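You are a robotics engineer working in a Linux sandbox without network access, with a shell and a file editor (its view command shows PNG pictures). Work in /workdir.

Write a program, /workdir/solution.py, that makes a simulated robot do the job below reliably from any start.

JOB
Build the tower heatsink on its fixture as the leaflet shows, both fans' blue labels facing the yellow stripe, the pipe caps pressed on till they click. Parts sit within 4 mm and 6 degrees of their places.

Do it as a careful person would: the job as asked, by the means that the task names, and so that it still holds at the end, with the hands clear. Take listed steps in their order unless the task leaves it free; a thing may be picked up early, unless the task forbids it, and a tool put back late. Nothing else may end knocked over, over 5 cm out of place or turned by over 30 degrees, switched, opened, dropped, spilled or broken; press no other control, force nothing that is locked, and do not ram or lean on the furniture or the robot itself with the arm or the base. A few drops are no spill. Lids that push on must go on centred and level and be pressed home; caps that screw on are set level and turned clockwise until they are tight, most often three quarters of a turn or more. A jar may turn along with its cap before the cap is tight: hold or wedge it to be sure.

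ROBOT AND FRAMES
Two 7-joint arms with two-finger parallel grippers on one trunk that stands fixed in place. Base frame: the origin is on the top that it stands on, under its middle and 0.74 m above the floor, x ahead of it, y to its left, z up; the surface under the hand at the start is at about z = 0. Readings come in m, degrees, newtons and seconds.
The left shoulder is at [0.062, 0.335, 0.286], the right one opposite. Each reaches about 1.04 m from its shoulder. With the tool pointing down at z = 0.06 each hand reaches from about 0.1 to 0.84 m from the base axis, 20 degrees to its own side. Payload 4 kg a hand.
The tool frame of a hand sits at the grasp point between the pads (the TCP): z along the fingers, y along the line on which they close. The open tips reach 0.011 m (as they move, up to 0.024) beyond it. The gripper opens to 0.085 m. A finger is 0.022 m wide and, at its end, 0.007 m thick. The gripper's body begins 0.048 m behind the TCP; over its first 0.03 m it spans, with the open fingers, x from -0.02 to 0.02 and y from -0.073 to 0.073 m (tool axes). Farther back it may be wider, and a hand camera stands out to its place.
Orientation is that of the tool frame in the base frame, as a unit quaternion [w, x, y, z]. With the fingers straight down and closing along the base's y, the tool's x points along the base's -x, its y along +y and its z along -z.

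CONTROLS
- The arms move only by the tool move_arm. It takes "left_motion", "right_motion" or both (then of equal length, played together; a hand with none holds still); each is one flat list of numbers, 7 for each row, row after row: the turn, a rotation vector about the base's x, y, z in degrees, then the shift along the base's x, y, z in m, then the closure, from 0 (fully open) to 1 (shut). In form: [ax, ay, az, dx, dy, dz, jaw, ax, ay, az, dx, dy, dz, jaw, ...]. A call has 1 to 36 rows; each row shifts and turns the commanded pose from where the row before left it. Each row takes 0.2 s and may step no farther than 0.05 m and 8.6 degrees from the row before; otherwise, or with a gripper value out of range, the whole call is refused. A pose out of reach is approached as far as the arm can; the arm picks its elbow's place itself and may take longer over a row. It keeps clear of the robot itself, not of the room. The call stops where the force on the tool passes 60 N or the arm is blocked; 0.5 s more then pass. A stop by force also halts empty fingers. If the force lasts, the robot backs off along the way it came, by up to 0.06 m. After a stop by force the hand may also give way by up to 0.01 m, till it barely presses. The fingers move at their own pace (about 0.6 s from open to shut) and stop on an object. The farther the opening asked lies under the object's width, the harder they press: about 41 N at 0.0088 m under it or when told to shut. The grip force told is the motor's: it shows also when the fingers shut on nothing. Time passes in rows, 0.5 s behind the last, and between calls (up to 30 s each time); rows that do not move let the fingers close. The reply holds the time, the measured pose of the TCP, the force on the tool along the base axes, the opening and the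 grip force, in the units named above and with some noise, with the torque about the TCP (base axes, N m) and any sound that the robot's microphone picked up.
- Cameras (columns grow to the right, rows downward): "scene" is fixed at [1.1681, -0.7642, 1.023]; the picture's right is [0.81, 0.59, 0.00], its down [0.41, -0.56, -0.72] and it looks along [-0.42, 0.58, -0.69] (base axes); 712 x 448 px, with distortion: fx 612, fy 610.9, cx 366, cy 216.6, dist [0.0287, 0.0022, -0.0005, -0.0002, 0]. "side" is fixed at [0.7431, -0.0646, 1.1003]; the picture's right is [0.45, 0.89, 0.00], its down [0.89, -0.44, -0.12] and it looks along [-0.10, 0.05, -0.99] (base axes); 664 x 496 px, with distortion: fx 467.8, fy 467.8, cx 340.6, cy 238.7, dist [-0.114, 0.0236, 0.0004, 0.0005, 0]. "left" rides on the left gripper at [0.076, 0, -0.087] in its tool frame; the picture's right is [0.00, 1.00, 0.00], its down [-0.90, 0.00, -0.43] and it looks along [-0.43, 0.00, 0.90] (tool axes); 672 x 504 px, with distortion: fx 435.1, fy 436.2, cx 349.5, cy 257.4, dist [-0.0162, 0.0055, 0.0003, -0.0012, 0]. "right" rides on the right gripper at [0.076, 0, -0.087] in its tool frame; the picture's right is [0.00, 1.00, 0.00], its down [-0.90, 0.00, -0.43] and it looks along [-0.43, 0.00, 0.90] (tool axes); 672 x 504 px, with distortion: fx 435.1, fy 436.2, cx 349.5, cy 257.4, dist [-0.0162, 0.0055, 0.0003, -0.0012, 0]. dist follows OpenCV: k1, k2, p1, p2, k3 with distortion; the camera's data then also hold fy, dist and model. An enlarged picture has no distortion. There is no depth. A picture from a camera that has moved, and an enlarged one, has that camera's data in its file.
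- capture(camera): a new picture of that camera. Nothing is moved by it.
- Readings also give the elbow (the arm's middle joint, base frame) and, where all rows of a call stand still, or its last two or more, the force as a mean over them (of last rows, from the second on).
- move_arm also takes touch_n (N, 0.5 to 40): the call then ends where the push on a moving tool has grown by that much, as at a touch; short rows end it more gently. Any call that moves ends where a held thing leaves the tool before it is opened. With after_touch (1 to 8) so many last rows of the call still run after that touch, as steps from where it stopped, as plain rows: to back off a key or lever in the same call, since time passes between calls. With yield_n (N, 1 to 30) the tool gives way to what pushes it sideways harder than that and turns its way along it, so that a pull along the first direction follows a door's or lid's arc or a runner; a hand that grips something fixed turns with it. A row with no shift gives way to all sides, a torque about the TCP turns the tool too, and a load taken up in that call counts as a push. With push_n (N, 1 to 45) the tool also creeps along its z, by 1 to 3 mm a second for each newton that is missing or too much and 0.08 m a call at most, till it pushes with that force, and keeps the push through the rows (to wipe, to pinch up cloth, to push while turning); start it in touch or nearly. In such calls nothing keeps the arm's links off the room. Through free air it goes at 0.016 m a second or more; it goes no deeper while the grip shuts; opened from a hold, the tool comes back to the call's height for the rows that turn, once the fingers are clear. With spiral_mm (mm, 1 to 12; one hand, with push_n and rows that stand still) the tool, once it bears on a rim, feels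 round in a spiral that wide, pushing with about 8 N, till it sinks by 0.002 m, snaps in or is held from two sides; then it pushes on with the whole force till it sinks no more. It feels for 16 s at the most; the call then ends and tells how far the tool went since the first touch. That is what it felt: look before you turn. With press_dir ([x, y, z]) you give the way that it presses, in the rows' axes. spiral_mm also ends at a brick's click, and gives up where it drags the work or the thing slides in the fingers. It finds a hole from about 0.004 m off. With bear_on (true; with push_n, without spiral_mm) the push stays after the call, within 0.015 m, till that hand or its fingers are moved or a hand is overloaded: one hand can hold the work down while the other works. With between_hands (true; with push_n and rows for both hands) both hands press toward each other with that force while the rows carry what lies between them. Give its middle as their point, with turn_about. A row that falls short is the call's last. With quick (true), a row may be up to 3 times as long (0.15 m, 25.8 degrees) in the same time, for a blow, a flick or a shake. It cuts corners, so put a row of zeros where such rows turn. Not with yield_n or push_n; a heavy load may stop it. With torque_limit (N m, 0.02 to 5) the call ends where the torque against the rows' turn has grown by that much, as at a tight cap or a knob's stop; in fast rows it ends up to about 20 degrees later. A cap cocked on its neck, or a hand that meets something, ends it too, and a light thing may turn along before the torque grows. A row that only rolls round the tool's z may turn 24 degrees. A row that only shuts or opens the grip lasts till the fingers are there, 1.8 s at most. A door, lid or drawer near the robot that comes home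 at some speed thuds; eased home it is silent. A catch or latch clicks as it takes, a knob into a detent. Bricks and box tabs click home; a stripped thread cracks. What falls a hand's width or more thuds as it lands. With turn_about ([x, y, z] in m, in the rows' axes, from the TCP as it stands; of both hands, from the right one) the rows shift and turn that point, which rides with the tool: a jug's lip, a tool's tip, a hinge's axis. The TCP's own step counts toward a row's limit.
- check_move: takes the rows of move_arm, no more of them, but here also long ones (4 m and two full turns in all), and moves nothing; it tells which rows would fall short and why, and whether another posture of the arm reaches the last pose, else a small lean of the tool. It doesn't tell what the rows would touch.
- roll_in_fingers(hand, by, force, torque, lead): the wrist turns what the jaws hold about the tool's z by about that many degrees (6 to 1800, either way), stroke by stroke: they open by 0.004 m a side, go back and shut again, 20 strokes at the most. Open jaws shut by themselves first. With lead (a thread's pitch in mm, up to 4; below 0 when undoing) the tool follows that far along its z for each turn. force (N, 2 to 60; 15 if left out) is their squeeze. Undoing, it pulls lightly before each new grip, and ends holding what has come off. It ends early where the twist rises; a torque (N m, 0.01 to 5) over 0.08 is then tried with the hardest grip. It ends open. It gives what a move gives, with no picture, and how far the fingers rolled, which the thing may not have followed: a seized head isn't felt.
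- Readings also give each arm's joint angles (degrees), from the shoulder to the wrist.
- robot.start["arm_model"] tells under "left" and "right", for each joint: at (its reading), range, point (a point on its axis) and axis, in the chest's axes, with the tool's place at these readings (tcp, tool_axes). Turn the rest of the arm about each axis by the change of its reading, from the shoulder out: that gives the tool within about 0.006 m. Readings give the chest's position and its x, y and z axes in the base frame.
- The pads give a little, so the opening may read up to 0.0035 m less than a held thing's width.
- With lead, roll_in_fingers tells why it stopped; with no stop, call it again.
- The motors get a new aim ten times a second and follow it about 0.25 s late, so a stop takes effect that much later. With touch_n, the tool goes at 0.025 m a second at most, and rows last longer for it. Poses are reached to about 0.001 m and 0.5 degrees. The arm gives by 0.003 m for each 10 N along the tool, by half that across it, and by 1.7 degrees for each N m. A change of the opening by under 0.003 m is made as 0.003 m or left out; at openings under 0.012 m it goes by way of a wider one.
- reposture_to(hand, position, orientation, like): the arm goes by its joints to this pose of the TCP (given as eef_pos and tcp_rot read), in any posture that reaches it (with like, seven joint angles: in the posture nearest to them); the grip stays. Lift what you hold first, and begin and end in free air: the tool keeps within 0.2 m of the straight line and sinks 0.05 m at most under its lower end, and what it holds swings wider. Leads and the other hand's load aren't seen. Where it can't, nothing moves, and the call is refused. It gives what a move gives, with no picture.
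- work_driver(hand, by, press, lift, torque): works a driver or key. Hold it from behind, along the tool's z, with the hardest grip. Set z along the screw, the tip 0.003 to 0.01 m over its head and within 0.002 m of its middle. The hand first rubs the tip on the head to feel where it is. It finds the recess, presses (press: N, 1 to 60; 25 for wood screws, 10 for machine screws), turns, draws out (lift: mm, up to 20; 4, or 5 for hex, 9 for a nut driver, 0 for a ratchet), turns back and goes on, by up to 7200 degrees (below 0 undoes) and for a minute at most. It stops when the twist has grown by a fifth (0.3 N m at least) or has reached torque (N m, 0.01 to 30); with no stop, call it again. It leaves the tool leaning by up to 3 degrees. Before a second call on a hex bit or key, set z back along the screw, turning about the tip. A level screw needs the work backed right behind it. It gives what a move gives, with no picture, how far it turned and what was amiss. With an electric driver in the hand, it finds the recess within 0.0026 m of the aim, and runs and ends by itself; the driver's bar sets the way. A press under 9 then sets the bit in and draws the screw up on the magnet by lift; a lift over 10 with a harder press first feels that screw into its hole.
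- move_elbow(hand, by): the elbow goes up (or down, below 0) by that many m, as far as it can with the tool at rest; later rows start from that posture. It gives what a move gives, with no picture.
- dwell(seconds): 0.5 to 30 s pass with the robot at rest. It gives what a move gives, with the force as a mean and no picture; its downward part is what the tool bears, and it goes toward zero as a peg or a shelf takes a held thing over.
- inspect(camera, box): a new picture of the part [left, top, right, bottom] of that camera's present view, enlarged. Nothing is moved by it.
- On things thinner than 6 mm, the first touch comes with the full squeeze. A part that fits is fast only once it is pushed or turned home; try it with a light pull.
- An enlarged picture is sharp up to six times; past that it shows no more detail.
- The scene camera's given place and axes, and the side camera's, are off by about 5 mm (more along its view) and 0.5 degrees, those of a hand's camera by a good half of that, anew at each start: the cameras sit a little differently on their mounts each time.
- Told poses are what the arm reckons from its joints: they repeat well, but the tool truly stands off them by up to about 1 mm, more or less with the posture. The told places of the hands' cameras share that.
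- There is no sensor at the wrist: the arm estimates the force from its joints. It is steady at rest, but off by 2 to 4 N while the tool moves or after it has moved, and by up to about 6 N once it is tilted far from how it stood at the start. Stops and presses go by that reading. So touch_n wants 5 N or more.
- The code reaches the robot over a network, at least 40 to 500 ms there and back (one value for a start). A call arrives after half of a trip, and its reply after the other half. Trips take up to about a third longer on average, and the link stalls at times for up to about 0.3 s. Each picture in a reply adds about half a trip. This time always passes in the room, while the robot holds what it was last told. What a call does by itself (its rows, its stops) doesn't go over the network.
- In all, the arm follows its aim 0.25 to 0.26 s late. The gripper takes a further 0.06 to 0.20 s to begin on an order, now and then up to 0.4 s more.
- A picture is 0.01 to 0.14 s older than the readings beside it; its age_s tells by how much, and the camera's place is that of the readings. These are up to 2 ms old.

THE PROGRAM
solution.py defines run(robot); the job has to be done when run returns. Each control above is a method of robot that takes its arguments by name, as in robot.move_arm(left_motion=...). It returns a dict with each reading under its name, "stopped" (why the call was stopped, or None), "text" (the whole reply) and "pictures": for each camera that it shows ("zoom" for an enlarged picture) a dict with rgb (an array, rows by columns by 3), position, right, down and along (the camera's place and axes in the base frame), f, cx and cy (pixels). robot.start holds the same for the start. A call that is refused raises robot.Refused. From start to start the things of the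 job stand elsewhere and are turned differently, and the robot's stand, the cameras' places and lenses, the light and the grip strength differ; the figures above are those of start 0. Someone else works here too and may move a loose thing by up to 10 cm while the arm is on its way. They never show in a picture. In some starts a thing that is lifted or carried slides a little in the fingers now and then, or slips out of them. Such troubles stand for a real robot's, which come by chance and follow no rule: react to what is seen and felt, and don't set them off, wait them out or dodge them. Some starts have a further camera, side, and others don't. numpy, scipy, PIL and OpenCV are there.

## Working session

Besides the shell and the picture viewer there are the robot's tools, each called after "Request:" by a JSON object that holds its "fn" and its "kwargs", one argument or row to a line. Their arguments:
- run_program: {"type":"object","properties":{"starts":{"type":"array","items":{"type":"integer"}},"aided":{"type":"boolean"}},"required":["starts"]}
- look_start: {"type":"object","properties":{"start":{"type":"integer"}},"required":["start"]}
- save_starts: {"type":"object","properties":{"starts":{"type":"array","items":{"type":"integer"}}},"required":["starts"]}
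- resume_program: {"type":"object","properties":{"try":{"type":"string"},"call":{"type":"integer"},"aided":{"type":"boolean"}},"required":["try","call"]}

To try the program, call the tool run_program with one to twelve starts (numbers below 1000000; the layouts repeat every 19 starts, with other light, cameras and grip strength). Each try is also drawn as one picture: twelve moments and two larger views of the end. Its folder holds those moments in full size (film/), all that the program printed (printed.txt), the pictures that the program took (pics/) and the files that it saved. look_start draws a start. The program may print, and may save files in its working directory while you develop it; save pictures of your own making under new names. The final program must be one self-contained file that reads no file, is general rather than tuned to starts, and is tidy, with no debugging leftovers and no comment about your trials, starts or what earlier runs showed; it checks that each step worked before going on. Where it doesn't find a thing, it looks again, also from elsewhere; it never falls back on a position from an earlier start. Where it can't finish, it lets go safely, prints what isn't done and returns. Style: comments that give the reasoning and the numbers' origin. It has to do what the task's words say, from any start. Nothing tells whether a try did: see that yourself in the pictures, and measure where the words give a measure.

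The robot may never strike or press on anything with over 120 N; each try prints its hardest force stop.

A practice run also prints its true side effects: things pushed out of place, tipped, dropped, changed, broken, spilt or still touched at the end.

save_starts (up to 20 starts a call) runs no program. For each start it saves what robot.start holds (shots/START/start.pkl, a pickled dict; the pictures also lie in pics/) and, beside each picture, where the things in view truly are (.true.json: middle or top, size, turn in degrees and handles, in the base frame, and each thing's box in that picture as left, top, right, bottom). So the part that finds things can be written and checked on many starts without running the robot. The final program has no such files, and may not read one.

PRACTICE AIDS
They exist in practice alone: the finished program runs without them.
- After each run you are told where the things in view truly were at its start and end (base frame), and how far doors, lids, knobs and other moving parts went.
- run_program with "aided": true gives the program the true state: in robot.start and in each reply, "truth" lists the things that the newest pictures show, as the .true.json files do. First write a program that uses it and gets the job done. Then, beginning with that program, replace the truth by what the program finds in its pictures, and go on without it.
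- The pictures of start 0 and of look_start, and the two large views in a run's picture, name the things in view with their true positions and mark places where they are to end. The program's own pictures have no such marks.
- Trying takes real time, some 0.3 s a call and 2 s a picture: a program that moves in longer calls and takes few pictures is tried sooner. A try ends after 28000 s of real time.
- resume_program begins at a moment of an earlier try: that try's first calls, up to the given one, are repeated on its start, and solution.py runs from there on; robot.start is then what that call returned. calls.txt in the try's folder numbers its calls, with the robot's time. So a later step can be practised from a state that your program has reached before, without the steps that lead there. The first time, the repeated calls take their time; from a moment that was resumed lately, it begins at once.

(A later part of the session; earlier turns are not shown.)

```bash
cd /workdir && wc -l dev/*.py && cat dev/p1_geometry.py dev/p2_vision.py
```

```text
   12 dev/cases.py
   65 dev/core0.py
   29 dev/debug.py
   35 dev/drops.py
   35 dev/flip.py
   99 dev/gather1.py
   18 dev/gather2.py
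   35 dev/inject.py
  111 dev/p1_geometry.py
  332 dev/p2_vision.py
   62 dev/p3_fixture.py
  290 dev/p4_parts.py
  195 dev/p5_hand.py
  464 dev/p6_job.py
 1782 total
import copy
from collections import defaultdict

import numpy as np
from scipy import fft, ndimage, optimize
from scipy.spatial.transform import Rotation

MM = 0.001
X, Y, Z = np.eye(3)

# ------------------------------------------------------------------ poses
# A pose is a 4 x 4 matrix.  Angles are in degrees and lengths in m, unless marked as mm.

DOWN = np.diag([-1.0, 1.0, -1.0])       # the tool's axes with the fingers straight down


def turn(vector):
    return Rotation.from_rotvec(vector, degrees=True).as_matrix()


def turn_vector(matrix):
    return Rotation.from_matrix(matrix).as_rotvec(degrees=True)


def unit(v):
    return v / np.maximum(np.linalg.norm(v, axis=-1, keepdims=True), 1e-12)


def pose(position=(0, 0, 0), rotation=np.eye(3)):
    T = np.eye(4)
    T[:3, :3], T[:3, 3] = rotation, position
    return T


def flat_pose(position, yaw):
    return pose(position, turn(Z * yaw))


def inverse(T):
    return pose(-T[:3, :3].T @ T[:3, 3], T[:3, :3].T)


def apply(T, points):
    return np.asarray(points, float) @ T[:3, :3].T + T[:3, 3]


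def shifted(T, shift):
    return pose(T[:3, 3] + shift, T[:3, :3])


def yaw_of(T):
    return np.degrees(np.arctan2(T[1, 0], T[0, 0]))


def wrap(angle, period=360.0):
    return (angle + period / 2) % period - period / 2


def attitude(yaw, lean=0.0):
    """Fingers down.  The camera is on the side -x at yaw 0, -y at 90, +x at 180 and +y at 270.
    A lean tips the fingers toward the camera's side; at 25 degrees the camera looks straight down."""
    return turn(Z * yaw) @ DOWN @ turn(Y * lean)


def to_angles(R, middle):
    """A tool attitude as (swing about x, swing about y, yaw).  The yaw is counted within half a turn
    of the middle of the wrist's range, so going straight between two triples never passes its stop."""
    axis = np.cross(-Z, R[:, 2])
    swing = unit(axis) * np.degrees(np.arctan2(np.linalg.norm(axis), -R[2, 2]))
    return np.array([swing[0], swing[1], middle + wrap(yaw_of(turn(-swing) @ R @ DOWN) - middle)])


def from_angles(angles):
    return turn([angles[0], angles[1], 0]) @ attitude(angles[2])


# ------------------------------------------------------------------ the gripper (from its data sheet)

OPEN = 0.085
CAMERA = pose([0.076, 0, -0.0875], turn(Y * -25.5) @ np.array([[0, -1, 0], [1, 0, 0], [0, 0, 1.0]]))


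def facing(point, rotation, distance):
    """The tool's pose, in this attitude, at which its camera looks at the point from that far."""
    camera = pose(rotation=rotation) @ CAMERA
    return pose(point - camera[:3, 2] * distance - camera[:3, 3], rotation)


def tip_reach(width):
    """How far the fingertips stand beyond the TCP.  They swing on links 57 mm long, which gives
    the stated 11 mm when open and 24 mm when shut."""
    across = 0.0376 - (OPEN - width) / 2
    return min(0.024, 0.011 + np.sqrt(0.05715 ** 2 - across ** 2) - 0.043)


def finger_boxes(width):
    """Boxes (low corner, high corner; tool frame) round the pads and the links behind them."""
    tip, half = tip_reach(width), width / 2
    boxes = []
    for low, high in (([-0.0118, half - 0.001, tip - 0.039], [0.0118, half + 0.015, tip + 0.001]),
                      ([-0.016, half, tip - 0.06], [0.016, half + 0.035, tip - 0.037]),
                      ([-0.021, 0, -0.1], [0.021, 0.073, -0.048])):
        boxes += [(low, high), ([low[0], -high[1], low[2]], [high[0], -low[1], high[2]])]
    return np.array(boxes)


def hand_balls(width):
    """Balls (centre in the tool's frame, radius) round the knuckles, the palm, the wrist and the camera."""
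    return np.array([[0, s * (width / 2 + 0.018), -0.035, 0.02] for s in (-1, 1)]
                    + [[0, s * 0.03, -0.065, 0.03] for s in (-1, 1)]
                    + [[0, 0, -0.11, 0.045], [0, 0, -0.17, 0.05], [0, 0, -0.25, 0.06], [0.076, 0, -0.1, 0.033]])


# ------------------------------------------------------------------ pictures

class View:
    """A picture of a hand's camera, taken with the TCP at `tcp`.  `mount` corrects where the camera
    sits on the hand; `width` is the gripper's opening, which tells what the fingers hide."""

    def __init__(self, picture, tcp, mount, width):
        # The camera's axes come with one more decimal than the tool's quaternion.
        axes = np.stack([picture["right"], picture["down"], picture["along"]], 1)
        self.tool = pose(tcp, Rotation.from_matrix(axes).as_matrix() @ CAMERA[:3, :3].T)
        self.pose = self.tool @ CAMERA @ mount
        self.width = width
        self.rgb = np.asarray(picture["rgb"], np.float32)
        self.grey = np.median(self.rgb)
        self.size = np.array(self.rgb.shape[1::-1])
        self.focal = np.array([picture["f"], picture.get("fy", picture["f"])])
        self.centre = np.array([picture["cx"], picture["cy"]])
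        self.dist = picture.get("dist")

    @property
    def eye(self):
        return self.pose[:3, 3]

    def _distort(self, q):
        if self.dist is None:
            return q
        k1, k2, p1, p2, k3 = self.dist
        x, y = q[..., 0], q[..., 1]
        r2 = np.minimum(x * x + y * y, 4.0)
        gain = 1 + r2 * (k1 + r2 * (k2 + r2 * k3))
        return np.stack([x * gain + 2 * p1 * x * y + p2 * (r2 + 2 * x * x),
                         y * gain + p1 * (r2 + 2 * y * y) + 2 * p2 * x * y], -1)

    def project(self, points):
        local = (points - self.eye) @ self.pose[:3, :3]
        return self._distort(local[..., :2] / np.maximum(local[..., 2:], 1e-3)) * self.focal + self.centre

    def rays(self, pixels):
        seen = (np.asarray(pixels, float) - self.centre) / self.focal
        q = seen
        for _ in range(5):
            q = q + seen - self._distort(q)
        return unit(np.concatenate([q, np.ones_like(q[..., :1])], -1) @ self.pose[:3, :3].T)

    def at_height(self, pixels, z):
        rays = self.rays(pixels)
        return self.eye + rays * ((z - self.eye[2]) / rays[..., 2:])

    def pixel_size(self, points):
        return np.maximum((points - self.eye) @ self.pose[:3, 2], 1e-3) / self.focal[0]

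    def sees(self, points):
        """Which points lie in the picture and not behind this hand's fingers."""
        pixels = self.project(points)
        free = np.all((pixels > 2) & (pixels < self.size - 3), -1)
        to_tool = inverse(self.tool)
        eye = apply(to_tool, self.eye)
        way = apply(to_tool, points) - eye + 1e-9
        for low, high in finger_boxes(self.width):
            a, b = (low - eye) / way, (high - eye) / way
            enter, leave = np.minimum(a, b).max(-1), np.maximum(a, b).min(-1)
            free &= ~((enter < leave) & (enter < 0.995))
        return free

    def colour(self, pixels):
        where = [pixels[..., 1], pixels[..., 0]]
        return np.stack([ndimage.map_coordinates(self.rgb[..., c], where, order=1, mode="nearest")
                         for c in range(3)], -1)

    def colour_at(self, T, points):
        return self.colour(self.project(apply(T, points)))

    def only_copper(self):
        """The picture with copper light and all else black.  Nothing else on the bench is redder than
        grey, so the reddest of what is not plainly copper tells the camera's colour cast."""
        red, green, blue = np.moveaxis(ndimage.gaussian_filter(self.rgb, (1, 1, 0)) + 10, -1, 0)
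        cast = max(1.0, np.percentile((red / green)[red < 1.28 * green], 90))
        redness = red / cast - green - 0.2 * np.maximum(green - blue, 0)        # the last term drops the yellow stripe
        redness = ndimage.grey_closing(redness, int(0.006 * self.focal[0] / self.eye[2]) | 1)      # fills highlights
        view = copy.copy(self)
        view.rgb = np.repeat(np.clip(6 * redness, 0, 100)[..., None], 3, -1)
        return view

    def plan(self, z, step):
        """The picture as a map of the level plane at height z: points, colours, what is in sight."""
        corners = self.at_height(self.size * np.array([[0, 0], [0, 1], [1, 0], [1, 1]]), z)[:, :2]
        low = np.maximum(corners.min(0), self.eye[:2] - 0.45)
        high = np.minimum(corners.max(0), self.eye[:2] + 0.45)
        xs, ys = np.meshgrid(*[np.arange(a, b, step) for a, b in zip(low, high)], indexing="ij")
        points = np.stack([xs, ys, np.full_like(xs, z)], -1)
        return points, self.colour(self.project(points)), self.sees(points)


def edge_field(image, blur):
    """Edges as complex numbers: the angle is twice that of the gradient (counted from the first
    image axis), so light-dark and dark-light are alike; the size runs up to 1 for any clear edge,
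    so that black parts count as much as shiny ones."""
    a = ndimage.gaussian_filter(image, (blur, blur, 0), order=(1, 0, 0)) * blur
    b = ndimage.gaussian_filter(image, (blur, blur, 0), order=(0, 1, 0)) * blur
    power = (a * a + b * b).sum(-1)
    floor = max(4 * np.median(power), 0.02 * np.percentile(power, 90), 2.0)
    field = ((a + 1j * b) ** 2).sum(-1) / (power + floor)
    return field * np.sqrt((power + 1e-6) / (ndimage.maximum_filter(power, 2 * int(1.5 * blur) + 1) + 1e-6))


def image_normals(view, points, tangents):
    pixels = view.project(points)
    along = unit(view.project(points + 1e-4 * tangents) - pixels)
    return pixels, along[..., ::-1] * [1, -1]


def scan(view, outline, z, yaws, least, step=1.25 * MM):
    """Level poses at height z, best first, at which the outline lies on edges of the picture."""
    points, image, seen = view.plan(z, step)
    field = edge_field(image, 1.0) * ndimage.binary_erosion(seen, iterations=2)
    model, tangents, _ = outline(np.array([0, 0, 1.0]))
    model, tangents = (v[np.abs(model[:, 2]) < 1.5 * MM] for v in (model, tangents))
    size = [fft.next_fast_len(n + int(0.12 / step)) for n in seen.shape]
    spectrum = fft.fft2(field.astype(np.complex64), size)
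    best, best_yaw = np.full(seen.shape, -1.0), np.zeros(seen.shape)
    for yaw in yaws:
        R = turn(Z * yaw)
        cells, t = np.round((model @ R.T)[:, :2] / step).astype(int), tangents @ R.T
        stamp = np.zeros(size, np.complex64)
        np.add.at(stamp, tuple(cells.T), -(t[:, 0] + 1j * t[:, 1]) ** 2 / len(t))
        score = fft.ifft2(spectrum * np.conj(fft.fft2(stamp))).real[:seen.shape[0], :seen.shape[1]]
        best_yaw[score > best] = yaw
        best = np.maximum(best, score)
    peaks = np.argwhere((best == ndimage.maximum_filter(best, 11)) & (best > least))
    peaks = sorted(map(tuple, peaks), key=lambda cell: -best[cell])
    return [flat_pose(points[cell], best_yaw[cell]) for cell in peaks]


def ranked(views, outline, poses, blur=0.7 * MM):
    """Many poses near each other, in the order of how well their outline lies on edges of the
    pictures.  Each line counts alike, as it is the short ones that fix a long part lengthwise."""
    middle = len(poses) // 2
    scores = 1e-6 * (np.arange(len(poses)) == middle)
    for view in views:
        model, tangents, line = outline(apply(inverse(poses[middle]), view.eye))
        placed = apply(poses[middle], model)
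        keep = np.flatnonzero(view.sees(placed))
        if len(keep) < 8:
            continue
        keep = keep[::1 + len(keep) // 160]
        model, tangents, line = model[keep], tangents[keep], line[keep]
        weight = 1 / np.maximum(np.bincount(line)[line], 5)
        field = edge_field(view.rgb, max(1.0, blur / np.median(view.pixel_size(placed))))
        for first in range(0, len(poses), 2000):
            chunk = poses[first:first + 2000]
            turned = chunk[:, :3, :3].transpose(0, 2, 1)
            pixels, normals = image_normals(view, model @ turned + chunk[:, None, :3, 3], tangents @ turned)
            cells = np.clip(np.round(pixels).astype(int), 0, view.size - 1)
            wanted = (normals[..., 1] - 1j * normals[..., 0]) ** 2
            scores[first:first + 2000] += (field[cells[..., 1], cells[..., 0]] * wanted).real @ weight
    return poses[np.argsort(-scores)]


def moves(rows):
    """Poses from rows of x, y, z (mm) and turns about them (degrees)."""
    poses = np.tile(np.eye(4), (len(rows), 1, 1))
    poses[:, :3, :3], poses[:, :3, 3] = turn(rows[:, 3:]), rows[:, :3] * MM
    return poses


def variations(T, frame, **spans):
    """Poses round T.  spans: x, y, z (mm) and rx, ry, rz (degrees) as (half range, step), meant in
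    the axes and about the origin of `frame`."""
    axes = [np.arange(-spans[k][0], spans[k][0] + 1e-6, spans[k][1]) if k in spans else [0.0]
            for k in ("x", "y", "z", "rx", "ry", "rz")]
    return frame @ moves(np.stack(np.meshgrid(*axes, indexing="ij"), -1).reshape(-1, 6)) @ inverse(frame) @ T


def home_in(views, outline, guess, stray):
    """A search in all six freedoms, too many for a grid: poses are strewn round the guess, then ever
    closer round the best ones, while the pictures are blurred less and less."""
    chance, best = np.random.default_rng(0), guess[None]
    for share, blur in ((1, 2.5), (0.4, 2.0), (0.25, 1.4), (0.12, 1.0), (0.06, 0.7)):
        poses = best[np.arange(3000) % len(best)] @ moves(chance.normal(size=(3000, 6)) * stray * share)
        poses[1500] = best[0]
        best = ranked(views, outline, poses, blur * MM)[:40]
    return best[0]


def nearest_edges(view, points, tangents, reach):
    """Looks across each model edge, up to `reach` to both sides, for the edge in the picture.
    Gives where it is (pixels), the direction across it, and whether there is a clear one."""
    pixels, normals = image_normals(view, points, tangents)
    span = np.maximum(reach / view.pixel_size(points), 2.0)[:, None]
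    offsets = np.arange(-np.ceil(span.max()) - 3, np.ceil(span.max()) + 3.1, 0.5)
    line = pixels[:, None] + offsets[:, None] * normals[:, None]
    sideways = (normals[:, ::-1] * [1, -1])[:, None]
    profile = sum(view.colour(line + k * sideways) for k in (-1, 0, 1)) / 3
    # Blur acts on the light, not on its gamma-coded value; left coded, bright faces seem too large.
    light = (profile / 255) ** 2.2
    profile = 255 / 2.2 * light / (light.mean((1, 2), keepdims=True) + 1e-4) ** (1.2 / 2.2)
    slope = np.linalg.norm(ndimage.gaussian_filter1d(profile, 1.6, axis=1, order=1), axis=-1) * 2
    peak = (slope >= np.roll(slope, 1, 1)) & (slope >= np.roll(slope, -1, 1)) & (np.abs(offsets) <= span)
    merit = peak * np.sqrt(slope) * (1 - 0.6 * (offsets / span) ** 2)
    at, rows = np.clip(merit.argmax(1), 1, len(offsets) - 2), np.arange(len(points))
    before, top, after = slope[rows, at - 1], slope[rows, at], slope[rows, at + 1]
    fine = np.clip(0.5 * (after - before) / np.maximum(2 * top - before - after, 1e-6), -1, 1)
    clear = (merit.max(1) > 0) & (top > 3.0)        # grain alone gives slopes of 1 to 2 grey levels a pixel
    return pixels + (offsets[at] + 0.5 * fine)[:, None] * normals, normals, clear


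class Fit:
    """An outline drawn onto the edges of one or more pictures.

    slack: how far the pose may stray from the guess (standard deviations: x, y, z in mm, then turns
    about them in degrees), in the axes of `frame`; 0 holds that freedom fixed.
    Results: pose; support, the share of the outline in sight that lies on edges, each line or ring
    counting alike; weakest, the same for the second worst line alone (a part of another length, or
    one that is mistaken by a hole, misses at two lines at least)."""

    def __init__(self, views, outline, guess, slack, frame=None, reaches=(2.0, 1.0, 0.5)):
        self.views, self.outline, self.pose = views, outline, guess
        self.support = self.weakest = 0.0
        frame = pose(guess[:3, 3]) if frame is None else frame
        for reach in reaches:
            if not self._match(reach * MM):
                return
            self._solve(guess, frame, np.asarray(slack, float), reach)
        if self._match(reaches[-1] * MM):
            hit = self.clear & (np.abs(self._errors(self.pose)) < self.limit)
            shares = sorted(hit[self.line == n].mean() for n in set(self.line) if np.sum(self.line == n) > 3)
            if len(shares) >= 2 * len(views):
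                self.support, self.weakest = np.mean(shares), shares[2 * len(views) - 1]

    def _match(self, reach):
        self.matches, marks = [], []
        for number, view in enumerate(self.views):
            model, tangents, line = self.outline(apply(inverse(self.pose), view.eye))
            seen = view.sees(apply(self.pose, model))
            if seen.sum() < 8:
                return False
            points = apply(self.pose, model[seen])
            pixels, normals, clear = nearest_edges(view, points, tangents[seen] @ self.pose[:3, :3].T, reach)
            self.matches.append((view, model[seen], pixels, normals))
            limit = np.maximum(0.6 * reach, 0.9 * view.pixel_size(points)) / MM
            marks.append((line[seen] + 100 * number, clear, limit))
        self.line, self.clear, self.limit = map(np.concatenate, zip(*marks))
        return True

    def _errors(self, T):
        """How far each point lies from its edge, in mm at the part's distance."""
        errors = []
        for view, model, pixels, normals in self.matches:
            points = apply(T, model)
            errors.append(((view.project(points) - pixels) * normals).sum(-1) * view.pixel_size(points) / MM)
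        return np.concatenate(errors)

    def _solve(self, guess, frame, slack, reach):
        def placed(v):
            return frame @ pose(v[:3] * MM, turn(v[3:])) @ inverse(frame) @ guess

        so_far = inverse(frame) @ self.pose @ inverse(guess) @ frame
        v = np.concatenate([so_far[:3, 3] / MM, turn_vector(so_far[:3, :3])])
        free = np.flatnonzero(slack)
        noise = 0.5         # mm a point: far more than its scatter, since neighbours share their errors
        for _ in range(5):
            e = self._errors(placed(v))
            J = np.stack([(self._errors(placed(v + 0.01 * np.eye(6)[k])) - e) / 0.01 for k in free], 1)
            weight = self.clear / (1 + (e / (0.25 * reach)) ** 2) ** 2 / noise ** 2
            v[free] -= np.linalg.solve(J.T @ (J * weight[:, None]) + np.diag(slack[free] ** -2),
                                       J.T @ (weight * e) + v[free] / slack[free] ** 2)
        self.pose = placed(v)


# ------------------------------------------------------------------ outlines
# An outline gives, for an eye in the part's frame, points on its visible edges, their tangents and
# the number of the line that each belongs to.  The helpers' arguments are in mm.

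def segment(a, b, spacing=2.5):
    a, b = np.array(a, float), np.array(b, float)
    shares = np.linspace(0, 1, max(2, int(np.linalg.norm(b - a) / spacing) + 1))[:, None]
    return (a + shares * (b - a)) * MM, np.tile(unit(b - a), (len(shares), 1))


def ring(centre, radius, count=24):
    angle = np.arange(count) * 2 * np.pi / count
    outward = np.stack([np.cos(angle), np.sin(angle), 0 * angle], 1)
    return (np.array(centre) + radius * outward) * MM, np.cross(Z, outward)


def sides(half_x, half_y, z=0.0, corner=1.5):
    """The four straight sides of a level rectangle, without its corners."""
    x, y = half_x - corner, half_y - corner
    return ([segment([s * half_x, -y, z], [s * half_x, y, z]) for s in (-1, 1)]
            + [segment([-x, s * half_y, z], [x, s * half_y, z]) for s in (-1, 1)])


def joined(pieces):
    points, tangents = zip(*pieces)
    return np.concatenate(points), np.concatenate(tangents), np.repeat(range(len(points)), [len(p) for p in points])


def fixed_outline(pieces):
    edges = joined(pieces)
    return lambda eye: edges


def laid(outline, upright):
    """The outline in another frame, in which the part's own frame has the pose `upright`."""
    def edges(eye):
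        points, tangents, line = outline(apply(inverse(upright), eye))
        return apply(upright, points), tangents @ upright[:3, :3].T, line
    return edges


def flanks(eye, low, high, spacing=2.5):
    """The two lines along which the eye grazes a cylinder or cone on the z axis; low and high are
    its ends as (z, radius)."""
    eye = eye / MM
    away, bearing = np.hypot(eye[0], eye[1]), np.arctan2(eye[1], eye[0])
    at_eye = low[1] + (high[1] - low[1]) * (eye[2] - low[0]) / (high[0] - low[0])
    if abs(at_eye) >= away:
        return []
    lines = []
    for angle in bearing + np.array([-1, 1]) * np.arccos(at_eye / away):
        outward = np.array([np.cos(angle), np.sin(angle), 0])
        lines.append(segment(low[1] * outward + low[0] * Z, high[1] * outward + high[0] * Z, spacing))
    return lines


def arc(eye, z, radius, toward, count=24):
    """The half of a rim that is turned toward the eye (toward = 1) or away from it (-1)."""
    points, tangents = ring([0, 0, z], radius, count)
    keep = toward * (unit(points[:, :2]) @ unit(eye[:2] + 1e-9)) > 0.2
    return points[keep], tangents[keep]
```

```bash
cd /workdir && cat dev/p3_fixture.py dev/p4_parts.py
```

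```text
# ------------------------------------------------------------------ the fixture

FIXTURE_TOP = 0.018
FIXTURE = fixed_outline(sides(69.3, 79.3) + [segment([57.3, -75, 0], [57.3, 75, 0])] * 2)
STRIPE = segment([63, -70, 0], [63, 70, 0], 10)[0]
SOCKETS = np.array([[x * 25.3, y * 31.5, 6.0] for x in (-1, 1) for y in (-1, 1)]) * MM


def find_fixture(view):
    """The fixture's pose to a few mm: the middle of its top, x toward the yellow stripe."""
    for guess in scan(view, FIXTURE, FIXTURE_TOP, np.arange(0, 180, 2), 0.2)[:5]:
        for T in (guess, guess @ flat_pose([0, 0, 0], 180)):
            r, g, b = np.median(view.colour(view.project(apply(T, STRIPE))), 0)
            if b < 0.7 * min(r, g) and r > 0.8 * g:
                return Fit([view], FIXTURE, T, [5, 5, 0, 0, 0, 3], reaches=(4.0, 2.0)).pose
    return None


def find_sockets(view, guess):
    """The dark hex sockets of the four locator screws, as pixels; None unless all four are clear."""
    radius = 0.85 * MM / view.pixel_size(guess[:3, 3])
    grey = view.rgb.mean(-1)
    darkness = ndimage.gaussian_filter(ndimage.grey_closing(grey, size=int(3 * radius) | 1) - grey, radius / 2)
    poses = variations(guess, guess, x=(9, 0.5), y=(9, 0.5), z=(6, 3), rz=(2, 0.5))
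    points = SOCKETS @ poses[:, :3, :3].transpose(0, 2, 1) + poses[:, None, :3, 3]
    pixels = view.project(points)
    found = ndimage.map_coordinates(darkness, [pixels[..., 1], pixels[..., 0]], order=1)
    best = np.argmax(np.log(found + 1).sum(1))
    if found[best].min() < 8 or not view.sees(points[best]).all():
        return None
    centres = []
    for centre in pixels[best]:
        for _ in range(4):
            near = np.round(centre) + np.mgrid[-12:13, -12:13].reshape(2, -1).T
            level, away = view.colour(near).mean(-1), np.linalg.norm(near - centre, axis=1) / radius
            dark, light = level[away < 1.7].min(), np.median(level[(away > 1.7) & (away < 2.3)])
            weight = np.maximum(0.3 * dark + 0.7 * light - level, 0) * (away < 1.7) + 1e-9
            centre = weight @ near / weight.sum()
        centres.append(centre)
    return np.array(centres)


def calibrate(sightings, guess):
    """Where the camera truly sits on the hand, from the sockets as seen in several postures.
    Gives that correction, the fixture's pose as this arm reckons it, and the misfit in mm."""
    def unknowns(v):
        return pose(v[:3] * MM, turn(v[3:6])), guess @ flat_pose(v[6:9] * MM, v[9])

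    def misfit(v):
        mount, fixture = unknowns(v)
        points, errors = apply(fixture, SOCKETS), []
        for view, pixels in sightings:
            view.pose = view.tool @ CAMERA @ mount
            errors.append((view.project(points) - pixels) * view.pixel_size(points)[:, None] / MM)
        return np.ravel(errors)

    # Sockets are seen to 0.15 mm; the mount is good to 3 mm and 0.4 degrees, the height to 1 mm.
    spread = np.array([3, 3, 3, 0.4, 0.4, 0.4, 20, 20, 1, 5])
    v = optimize.least_squares(lambda v: np.concatenate([misfit(v) / 0.15, v / spread]), np.zeros(10), loss="soft_l1", f_scale=2).x
    return (*unknowns(v), np.sqrt(np.mean(misfit(v) ** 2)))


# ------------------------------------------------------------------ the parts
# A part's frame has its origin in the middle of its top, y along its row of holes and z up; a
# fan's x points out of its label.  The sizes (mm) were measured on the parts.

HOLES = (33, 11, -11, -33)
MAT = 0.006             # the top of the two mats that the parts are laid out on
RAILS = 0.014           # the top of the two rails that hold the thin bracket off its mat


def holes(radius=4.4):
    return [ring([0, y, 0], radius) for y in HOLES]


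def pipe_tip(eye):
    return [ring([0, 0, 0], 1.05, 16)] + (flanks(eye, (-7, 4), (-0.5, 1.5), 0.8) or [arc(eye, -7, 4, -1, 32)])


def standing_pipe(eye):
    """Its foot is left out, being sunk in the rack or the base."""
    return joined(pipe_tip(eye) + flanks(eye, (-90, 4), (-8, 4), 5))


def whole_pipe(eye):
    return joined(pipe_tip(eye) + flanks(eye, (-149, 4), (-8, 4), 5) + [arc(eye, -151, 3.9, 1, 40)])


def pipe_side(eye):
    """A lying pipe, as far as it looks copper: its rim mirrors the ground."""
    tip = joined(flanks(eye, (-7, 3.7), (-0.3, 1.4), 0.8) + [arc(eye, 0.2, 1, 1, 12)])[:2]
    return joined([tip, *flanks(eye, (-149, 3.7), (-8, 3.7), 5), arc(eye, -152, 3.5, 1, 40)])


def quarters(radius):
    return list(zip(*(np.split(v, 4) for v in ring([0, 0, 0], radius, 40))))


CAP_TOP = quarters(6.55)        # its side mirrors the ground


def whole_cap(eye):
    return joined(CAP_TOP + [arc(eye, -21, 7.7, 1, 32)])


def cap_side(eye):
    """A lying cap.  Its closed end is chamfered, and the other one shows the bore."""
    top = ring([0, 0, 0], 6.55, 40) if eye[2] > 0.03 else arc(eye, 0, 6.55, 1, 40)
    bore = [ring([0, 0, -21], 4.3, 24), arc(eye, -21, 7.7, -1, 40)] if eye[2] < -0.05 else []
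    return joined(flanks(eye, (-20, 7.8), (-2, 7.8), 1.5) + [top, arc(eye, -2, 7.8, 1, 40), arc(eye, -21, 7.7, 1, 40)] + bore)


def on_face(side, y, z, radius, count):
    """A circle on one of a fan's two faces."""
    points, tangents = (v[:, [2, 0, 1]] for v in ring([y, z, side * 12.5], radius, count))
    return points, tangents


FAN_TOP = ([segment([s * 12.5, -33, 0], [s * 12.5, 33, 0]) for s in (-1, 1)]
           + [segment([-11, s * 39.8, -4.3], [11, s * 39.8, -4.3], 1.5) for s in (-1, 1)])


def fan_outline(eye):
    if abs(eye[0]) < 0.03:
        return joined(FAN_TOP)
    side = np.sign(eye[0])
    return joined(FAN_TOP + [segment([side * 12.5, s * 40, -8], [side * 12.5, s * 40, -68]) for s in (-1, 1)]
                  + [on_face(side, 0, -40, 15, 32)] + [on_face(side, s * 34.6, -5.4, 2.2, 8) for s in (-1, 1)])


def is_blue(colour):
    r, g, b = np.moveaxis(colour, -1, 0)
    return (b > 1.6 * r) & (b > 1.25 * g)


def shows_label(view, fan):
    """Whether the face on the fan's +x side is the one with the label.  That is blue all over,
    while the hub on the other face has only a blue ring."""
    spots = np.concatenate([on_face(1, 0, -40, radius, 12)[0] for radius in (2, 4, 6, 8, 10)])
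    return is_blue(view.colour(view.project(apply(fan, spots)))).mean() > 0.8


def copper(colours):
    """0 to 1: how much redder than blue a colour is.  All else on the bench is grey, green or blue."""
    r, g, b = np.moveaxis(colours, -1, 0)
    return np.clip(4 * np.minimum(r - b, 2 * (r - 0.8 * g)) / (r + b + 20), 0, 1)


class Grip:
    """A way to hold a part.  width: the part between the pads; spare: further opening to get round
    it; depth: fingertips below its frame; offset: fingertips from its middle toward the hand's own
    end; across: and to one side; short: how much sooner they may touch the ground (all mm); lean: of
    the hand toward that end (degrees).
    A grip with `then` only serves to set the part down so that it can be taken better.  For that the
    hand leans outward by the first angle, with its camera turned from the top by the second."""

    def __init__(self, width, spare, depth, offset=0, lean=0, across=0, short=None, then=None):
        self.width, self.opening, self.depth = width * MM, (width + spare) * MM, depth * MM
        self.tips = np.array([offset, across, -depth]) * MM
        self.short = (short or max(1.5, 0.3 * depth)) * MM
        self.lean, self.then = lean, then

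    def tool(self, yaw):
        """The tool's pose in the part's frame."""
        R = attitude(yaw, self.lean)
        return pose(turn(Z * yaw) @ self.tips - R[:, 2] * tip_reach(self.width), R)


def shifting(width, spare, depth, *offsets, short=None):
    """Upright grips that move a part, as it is, to where there is more room."""
    return [Grip(width, spare, depth, offset, short=short, then=(0, 0)) for offset in (0, *offsets)]


class Kind:
    """A sort of part, standing upright.
    half: half its size in x and y; height: from its foot to its top (mm);
    seat: its top above the fixture's top once it is built in (the lowest one of its sort; mm);
    sure: the least support and weakest line at which a fit counts as this part;
    rim, bores: its edges; the pipes hide the bores once it is built in;
    outline, in_hand: outlines to use instead while it stands loose and while it is held;
    shade: a test of its top's colour, given the greys of the picture, of the ground round it and of its holes;
    stray: how far it may be from where a picture from high above puts it, as `slack` in Fit."""

    def __init__(self, name, half, height, seat, grips, sure, rim=(), bores=(), outline=None, in_hand=None,
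                 shade=None, stray=(7, 7, 12, 8, 12, 4)):
        self.name, self.grips, self.sure, self.shade, self.stray = name, grips, sure, shade, np.array(stray)
        self.outline = outline or fixed_outline([*rim, *bores])
        self.held_outline = in_hand or self.outline
        self.rim_outline = fixed_outline(rim) if rim else outline
        self.half, self.height, self.seat = np.array(half) * MM, height * MM, seat * MM
        self.round = half[0] == half[1] < 10
        self.standing, self.upright, self.fallen = self, np.eye(4), []

    def after_a_fall(self, half, height, grips, sure, upright=np.eye(4), outline=None, **more):
        """The same part resting on another side, with a frame of its own that has z up.  `upright` is
        the standing part's frame in that one, needed where it is built in without being set down."""
        state = Kind(self.name, half, height, 0, grips, sure, outline=outline and laid(outline, upright), **more)
        state.standing, state.upright = self, upright
        self.fallen.append(state)
        return state

    def looks_right(self, view, T):
        spots = np.array([[x, y, 0] for x in (-0.6, 0.6) for y in (-0.55, 0, 0.55)]) * [*self.half, 0]
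        spots[:, 0] = np.clip(spots[:, 0], -0.01, 0.01)
        around = view.colour_at(T, ring([0, 0, 0], 1.35 * self.half[1] / MM)[0]).mean(1)
        top = np.median(view.colour_at(T, spots), 0)
        inside = view.colour_at(T, np.outer(HOLES, Y) * MM).mean()
        return self.shade is None or self.shade(top, view.grey, np.percentile(around, 60), inside)

    def matches(self, fit, share=1.0):
        return fit.support >= share * self.sure[0] and fit.weakest >= share * self.sure[1]


# The pipes stand up to 128 mm above a part's seat, but the palm is only 71 mm behind the fingertips.
# So the low parts are held near one end with the hand leaning outward, which lets it take them all
# the way down.  The depths keep the pads' lower corners off what lies beneath.  Further grips are
# for when a neighbour is in a finger's way, or the bracket has left its rails.
UPRIGHT = (6, 6, 12, 0, 0, 0)
BASE = Kind("base block", (19, 42), 24, 24, [Grip(38, 16, 15), Grip(38, 8, 10, 22), Grip(38, 8, 10, -22)], (0.7, 0.3),
            sides(19, 42), holes(4.1), shade=lambda top, grey, *_: top[0] > 1.1 * top[2] or top.min() > 1.2 * grey)
PIPE = Kind("heat pipe", (4, 4), 152, 156, [Grip(8, 20, 36)], (0.6, 0.3),
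            outline=standing_pipe, in_hand=whole_pipe, stray=UPRIGHT)
BRACKET = Kind("spring bracket", (19, 64), 3, 27,
               [Grip(38, 14, 3, 44, 38), *shifting(38, 14, 3.5, 30, -30, short=2)], (0.6, 0.2),
               sides(19, 64, corner=10) + [ring([0, y, 11], 4.7) for y in (-58, 58)], holes())
CRADLE = Kind("fan cradle", (52, 52), 27, 54, [Grip(44, 10, 2.5, 21, 35), *shifting(44, 10, 12, 20, -20)], (0.62, 0.0),
              sides(22, 52)[:2] + sides(22, 52, corner=3)[2:]
              + [segment([s * 52, -44, 3], [s * 52, 44, 3], 4) for s in (-1, 1)], holes(),
              shade=lambda top, grey, *_: top.mean() < 1.15 * grey and not is_blue(top))
FIN = Kind("fin pack", (22, 52), 14, 70, [Grip(44, 10, 7.5, 36, 22), *shifting(44, 10, 8, 38, -38)], (0.7, 0.3),
           sides(22, 52), holes(4.3), shade=lambda top, grey, *_: top.mean() > 0.95 * grey and not is_blue(top))
FAN = Kind("fan", (12.5, 40), 80, 124, [Grip(80, 5, 25)], (0.55, 0.0), FAN_TOP, outline=fan_outline,
           shade=lambda top, grey, *_: top.mean() < 1.4 * grey and not is_blue(top))
COVER = Kind("top cover", (52, 52), 18, 138, [Grip(36, 16, 6), *shifting(36, 10, 6, 30, -30)], (0.7, 0.3),
             sides(18, 50, corner=8), holes(), shade=lambda top, *_: is_blue(top))
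CAP = Kind("pipe cap", (8, 8), 21, 159, [Grip(15.6, 14, 14)], (0.8, 0.6), CAP_TOP, in_hand=whole_cap,
           shade=lambda top, grey, around, _: top.mean() > 1.08 * around, stray=UPRIGHT)

# A lying pipe, cap or fan is taken with the hand leaning toward its top end.  Once the part is turned
# upright, the hand then points a little downward, clear of the bench and with its camera on top.
LYING_PIPE = PIPE.after_a_fall(
    (4, 76), 4, [Grip(8, 16, 2.6, -16, -15, short=3), *shifting(8, 16, 5, 45, short=3)], (0.54, 0.5),
    pose(Y * 0.076, turn(X * -90)), pipe_side, rim=sides(3.7, 74)[:2], stray=(6, 18, 12, 9, 0, 3))
LYING_CAP = CAP.after_a_fall(
    (7.8, 10.5), 7.8, [Grip(15.6, 12, 2.5, -3.5, -20, short=2), *shifting(15.6, 12, 5, short=3)], (0.7, 0.4),
    pose(Y * 0.0105, turn(X * -90)), cap_side, rim=sides(7.8, 10.5), shade=CAP.shade, stray=(6, 6, 10, 4, 0, 10))
LYING_FAN = FAN.after_a_fall(
    (40, 40), 25, [Grip(80, 5, 16, -15, -20, then=(70, 0)), *shifting(80, 5, 12)], (0.6, 0.2),
    rim=sides(40, 40, corner=6) + [ring([0, 0, 0], 15, 32)],
    bores=[ring([x, y, 0], 2.2, 8) for x in (-34.6, 34.6) for y in (-34.6, 34.6)], stray=(7, 7, 10, 10, 10, 4))

# The others are stood on the bench leaning past their balance, and tip onto the right side when let
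# go: by 50 degrees from an edge, and by 55 + 62 degrees from upside down.  The cover is too wide for
# the fingers and is then pinched by one of its lips, which are 3 mm thick and 6 mm high.
TIP, FLIP = (50, 90), (62, 180)
FIN.after_a_fall((7, 52), 44, [Grip(14, 14, 14, offset, then=TIP) for offset in (0, 25)], (0.65, 0.4),
                 rim=sides(7, 52), shade=lambda top, *_: top.max() < 1.25 * top.min(), stray=(7, 7, 6, 1, 1, 4))
BASE.after_a_fall((12, 42), 38, [Grip(24, 14, 10, then=TIP)], (0.62, 0.6), rim=sides(12, 42), shade=BASE.shade)
BASE.after_a_fall((19, 42), 24, [Grip(38, 12, 8, 22, 55, then=FLIP)], (0.8, 0.5), rim=sides(19, 42),
                  shade=lambda top, grey, _, inside: min(top.mean(), inside) > max(grey, 0.8 * top.mean()))
BRACKET.after_a_fall((19, 64), 14, [Grip(38, 14, 2, 44, 55, then=FLIP)], (0.7, 0.3),
                     rim=sides(19, 64, corner=10), bores=holes())
COVER.after_a_fall((52, 52), 12, [Grip(3, 14, -8, 30, 55, across, then=FLIP) for across in (-50, 50)], (0.7, 0.3),
                   rim=sides(52, 52, corner=7)[2:] + sides(50.5, 46, 6)[:2], bores=holes(), shade=CRADLE.shade)
CAP.after_a_fall((8, 8), 21, [Grip(15.6, 14, 9, then=(60, 0))], (0.8, 0.6),
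                 rim=quarters(7.6) + quarters(4.3), stray=UPRIGHT)

HALF_TURN = flat_pose([0, 0, 0], 180)
SOFT = (3.0, 2.0, 1.7)      # reaches for the soft edges of a lying pipe's colour


# ------------------------------------------------------------------ finding parts

def pipe_candidates(view):
    """Places where a copper streak rises from the bench as a standing pipe would."""
    points, _, seen = view.plan(MAT, 2 * MM)
    redness = ndimage.gaussian_filter(copper(view.rgb), 1.5)
    score = np.zeros(seen.shape)
    heights = np.arange(0.036, 0.152, 0.008)
    for z in heights:
        pixels = view.project(points + z * Z)
        score += ndimage.map_coordinates(redness, [pixels[..., 1], pixels[..., 0]], order=1) / len(heights)
    peaks = np.argwhere((score == ndimage.maximum_filter(score, 15)) & (score > 0.5))
    return [pose(points[cell] + PIPE.height * Z) for cell in sorted(map(tuple, peaks), key=lambda c: -score[c])]


def fit_near(kind, view, guess, span, outline=None):
    """Fits a part within `span` mm of the guess, at about its height and slant."""
    outline, frame = outline or kind.outline, pose(guess[:3, 3])
    if kind.round:          # their edges are small and close together, so the search has to be fine
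        near = ranked([view], outline, variations(guess, frame, x=(span, 0.4), y=(span, 0.4)), 0.3 * MM)[0]
        return Fit([view], outline, near, [3, 3, 0, 0, 0, 0], reaches=(0.7, 0.5))
    if kind is LYING_PIPE:
        return Fit([view.only_copper()], kind.rim_outline, guess, [2, 0, 0, 0, 0, 2], guess, SOFT)
    near = ranked([view], outline, variations(guess, frame, x=(span, 1), y=(span, 1), rz=(span / 2, 1)))[0]
    return Fit([view], outline, near, [3, 3, 1.5, 0.3, 0.3, 3])


def lying_pipe_candidates(view):
    """Poses along which the picture is copper, with the share of the length that is."""
    view, axis = view.only_copper(), segment([0, -82, 0], [0, 82, 0])[0]
    guesses = scan(view, LYING_PIPE.rim_outline, MAT + LYING_PIPE.height, np.arange(0, 180, 1.5), 0.15)[:30]
    guesses = [slid for T in guesses for slid in variations(T, T, y=(60, 4))]       # its flanks do not fix it lengthwise
    shares = [np.average(view.colour_at(T, axis)[:, 0] > 25, weights=0.2 - np.abs(axis[:, 1])) for T in guesses]
    return [(share, T) for share, T in zip(shares, guesses) if share > 0.55]


def find(kind, view, in_sight):
    """Parts of this kind in a picture from high above, best first: how well each fits, and its pose.
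    A level one that is in full sight gets over 0.62, one that is askew still about 0.4."""
    if kind is LYING_PIPE:
        found, apart = sorted(lying_pipe_candidates(view), key=lambda pair: -pair[0]), 0.075
        found = [(share, T) for share, T in found if in_sight(view.eye, T)]
    else:
        if kind is PIPE:
            guesses = pipe_candidates(view)
        else:
            outline, z = kind.rim_outline if kind is LYING_CAP else kind.outline, RAILS if kind is BRACKET else MAT
            guesses = scan(view, outline, z + kind.height, [0] if kind.round else np.arange(0, 180, 3), 0.25)
        guesses = [T for T in guesses[:150] if kind.looks_right(view, T) and in_sight(view.eye, T)]
        fits = sorted((fit_near(kind, view, T, 4) for T in guesses[:12]), key=lambda fit: -fit.support - 0.3 * fit.weakest)
        for fit in fits[:4]: log("survey", kind.name, kind.half / MM, six(fit.pose), quality(fit))  # dev
        found, apart = [(fit.support, fit.pose) for fit in fits if fit.support > 0.38], 1.8 * kind.half[0]
    kept = []
    for support, T in found:
        if all(np.linalg.norm(T[:2, 3] - other[:2, 3]) > apart for _, other in kept):
            kept.append((support, T))
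    return kept


def fit_askew(kind, views, guess):
    """Fits a part that has come to rest near the guess, maybe at another height or on a slant.
    It takes pictures from several sides, for one alone tells little of either."""
    reaches = (1.2, 0.7, 0.5) if kind.half[0] < 0.01 else (3.0, 2.0, 1.0, 0.5)
    if kind is LYING_PIPE:
        views, reaches = [view.only_copper() for view in views], SOFT
    starts = [home_in(views, kind.outline, guess, kind.stray)]
    if kind in (LYING_PIPE, LYING_CAP):         # either end may be the top
        starts.append(home_in(views, kind.outline, starts[0] @ HALF_TURN, kind.stray * [0.3, 0.7, 0.3, 0.3, 0, 0.3]))
    fits = [Fit(views, kind.outline, T, np.minimum(kind.stray, 5), T, reaches) for T in starts]
    log("ends", [quality(f) for f in fits])  # dev
    return max(fits, key=lambda fit: fit.support)


def way_out(views, pipe):
    """The shift that draws a lying pipe out from under the rim of the cradle or the cover, if it lies there."""
    axis = np.arange(-0.07, 0.071, 0.005)[:, None] * Y
    bare = np.median([view.only_copper().colour_at(pipe, axis)[:, 0] for view in views], 0) > 25
    hidden = 0.005 * (bare.argmax() - bare[::-1].argmax())
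    return pipe[:3, 1] * (hidden + 0.025 * np.sign(hidden)) * (abs(hidden) > 0.007)
```

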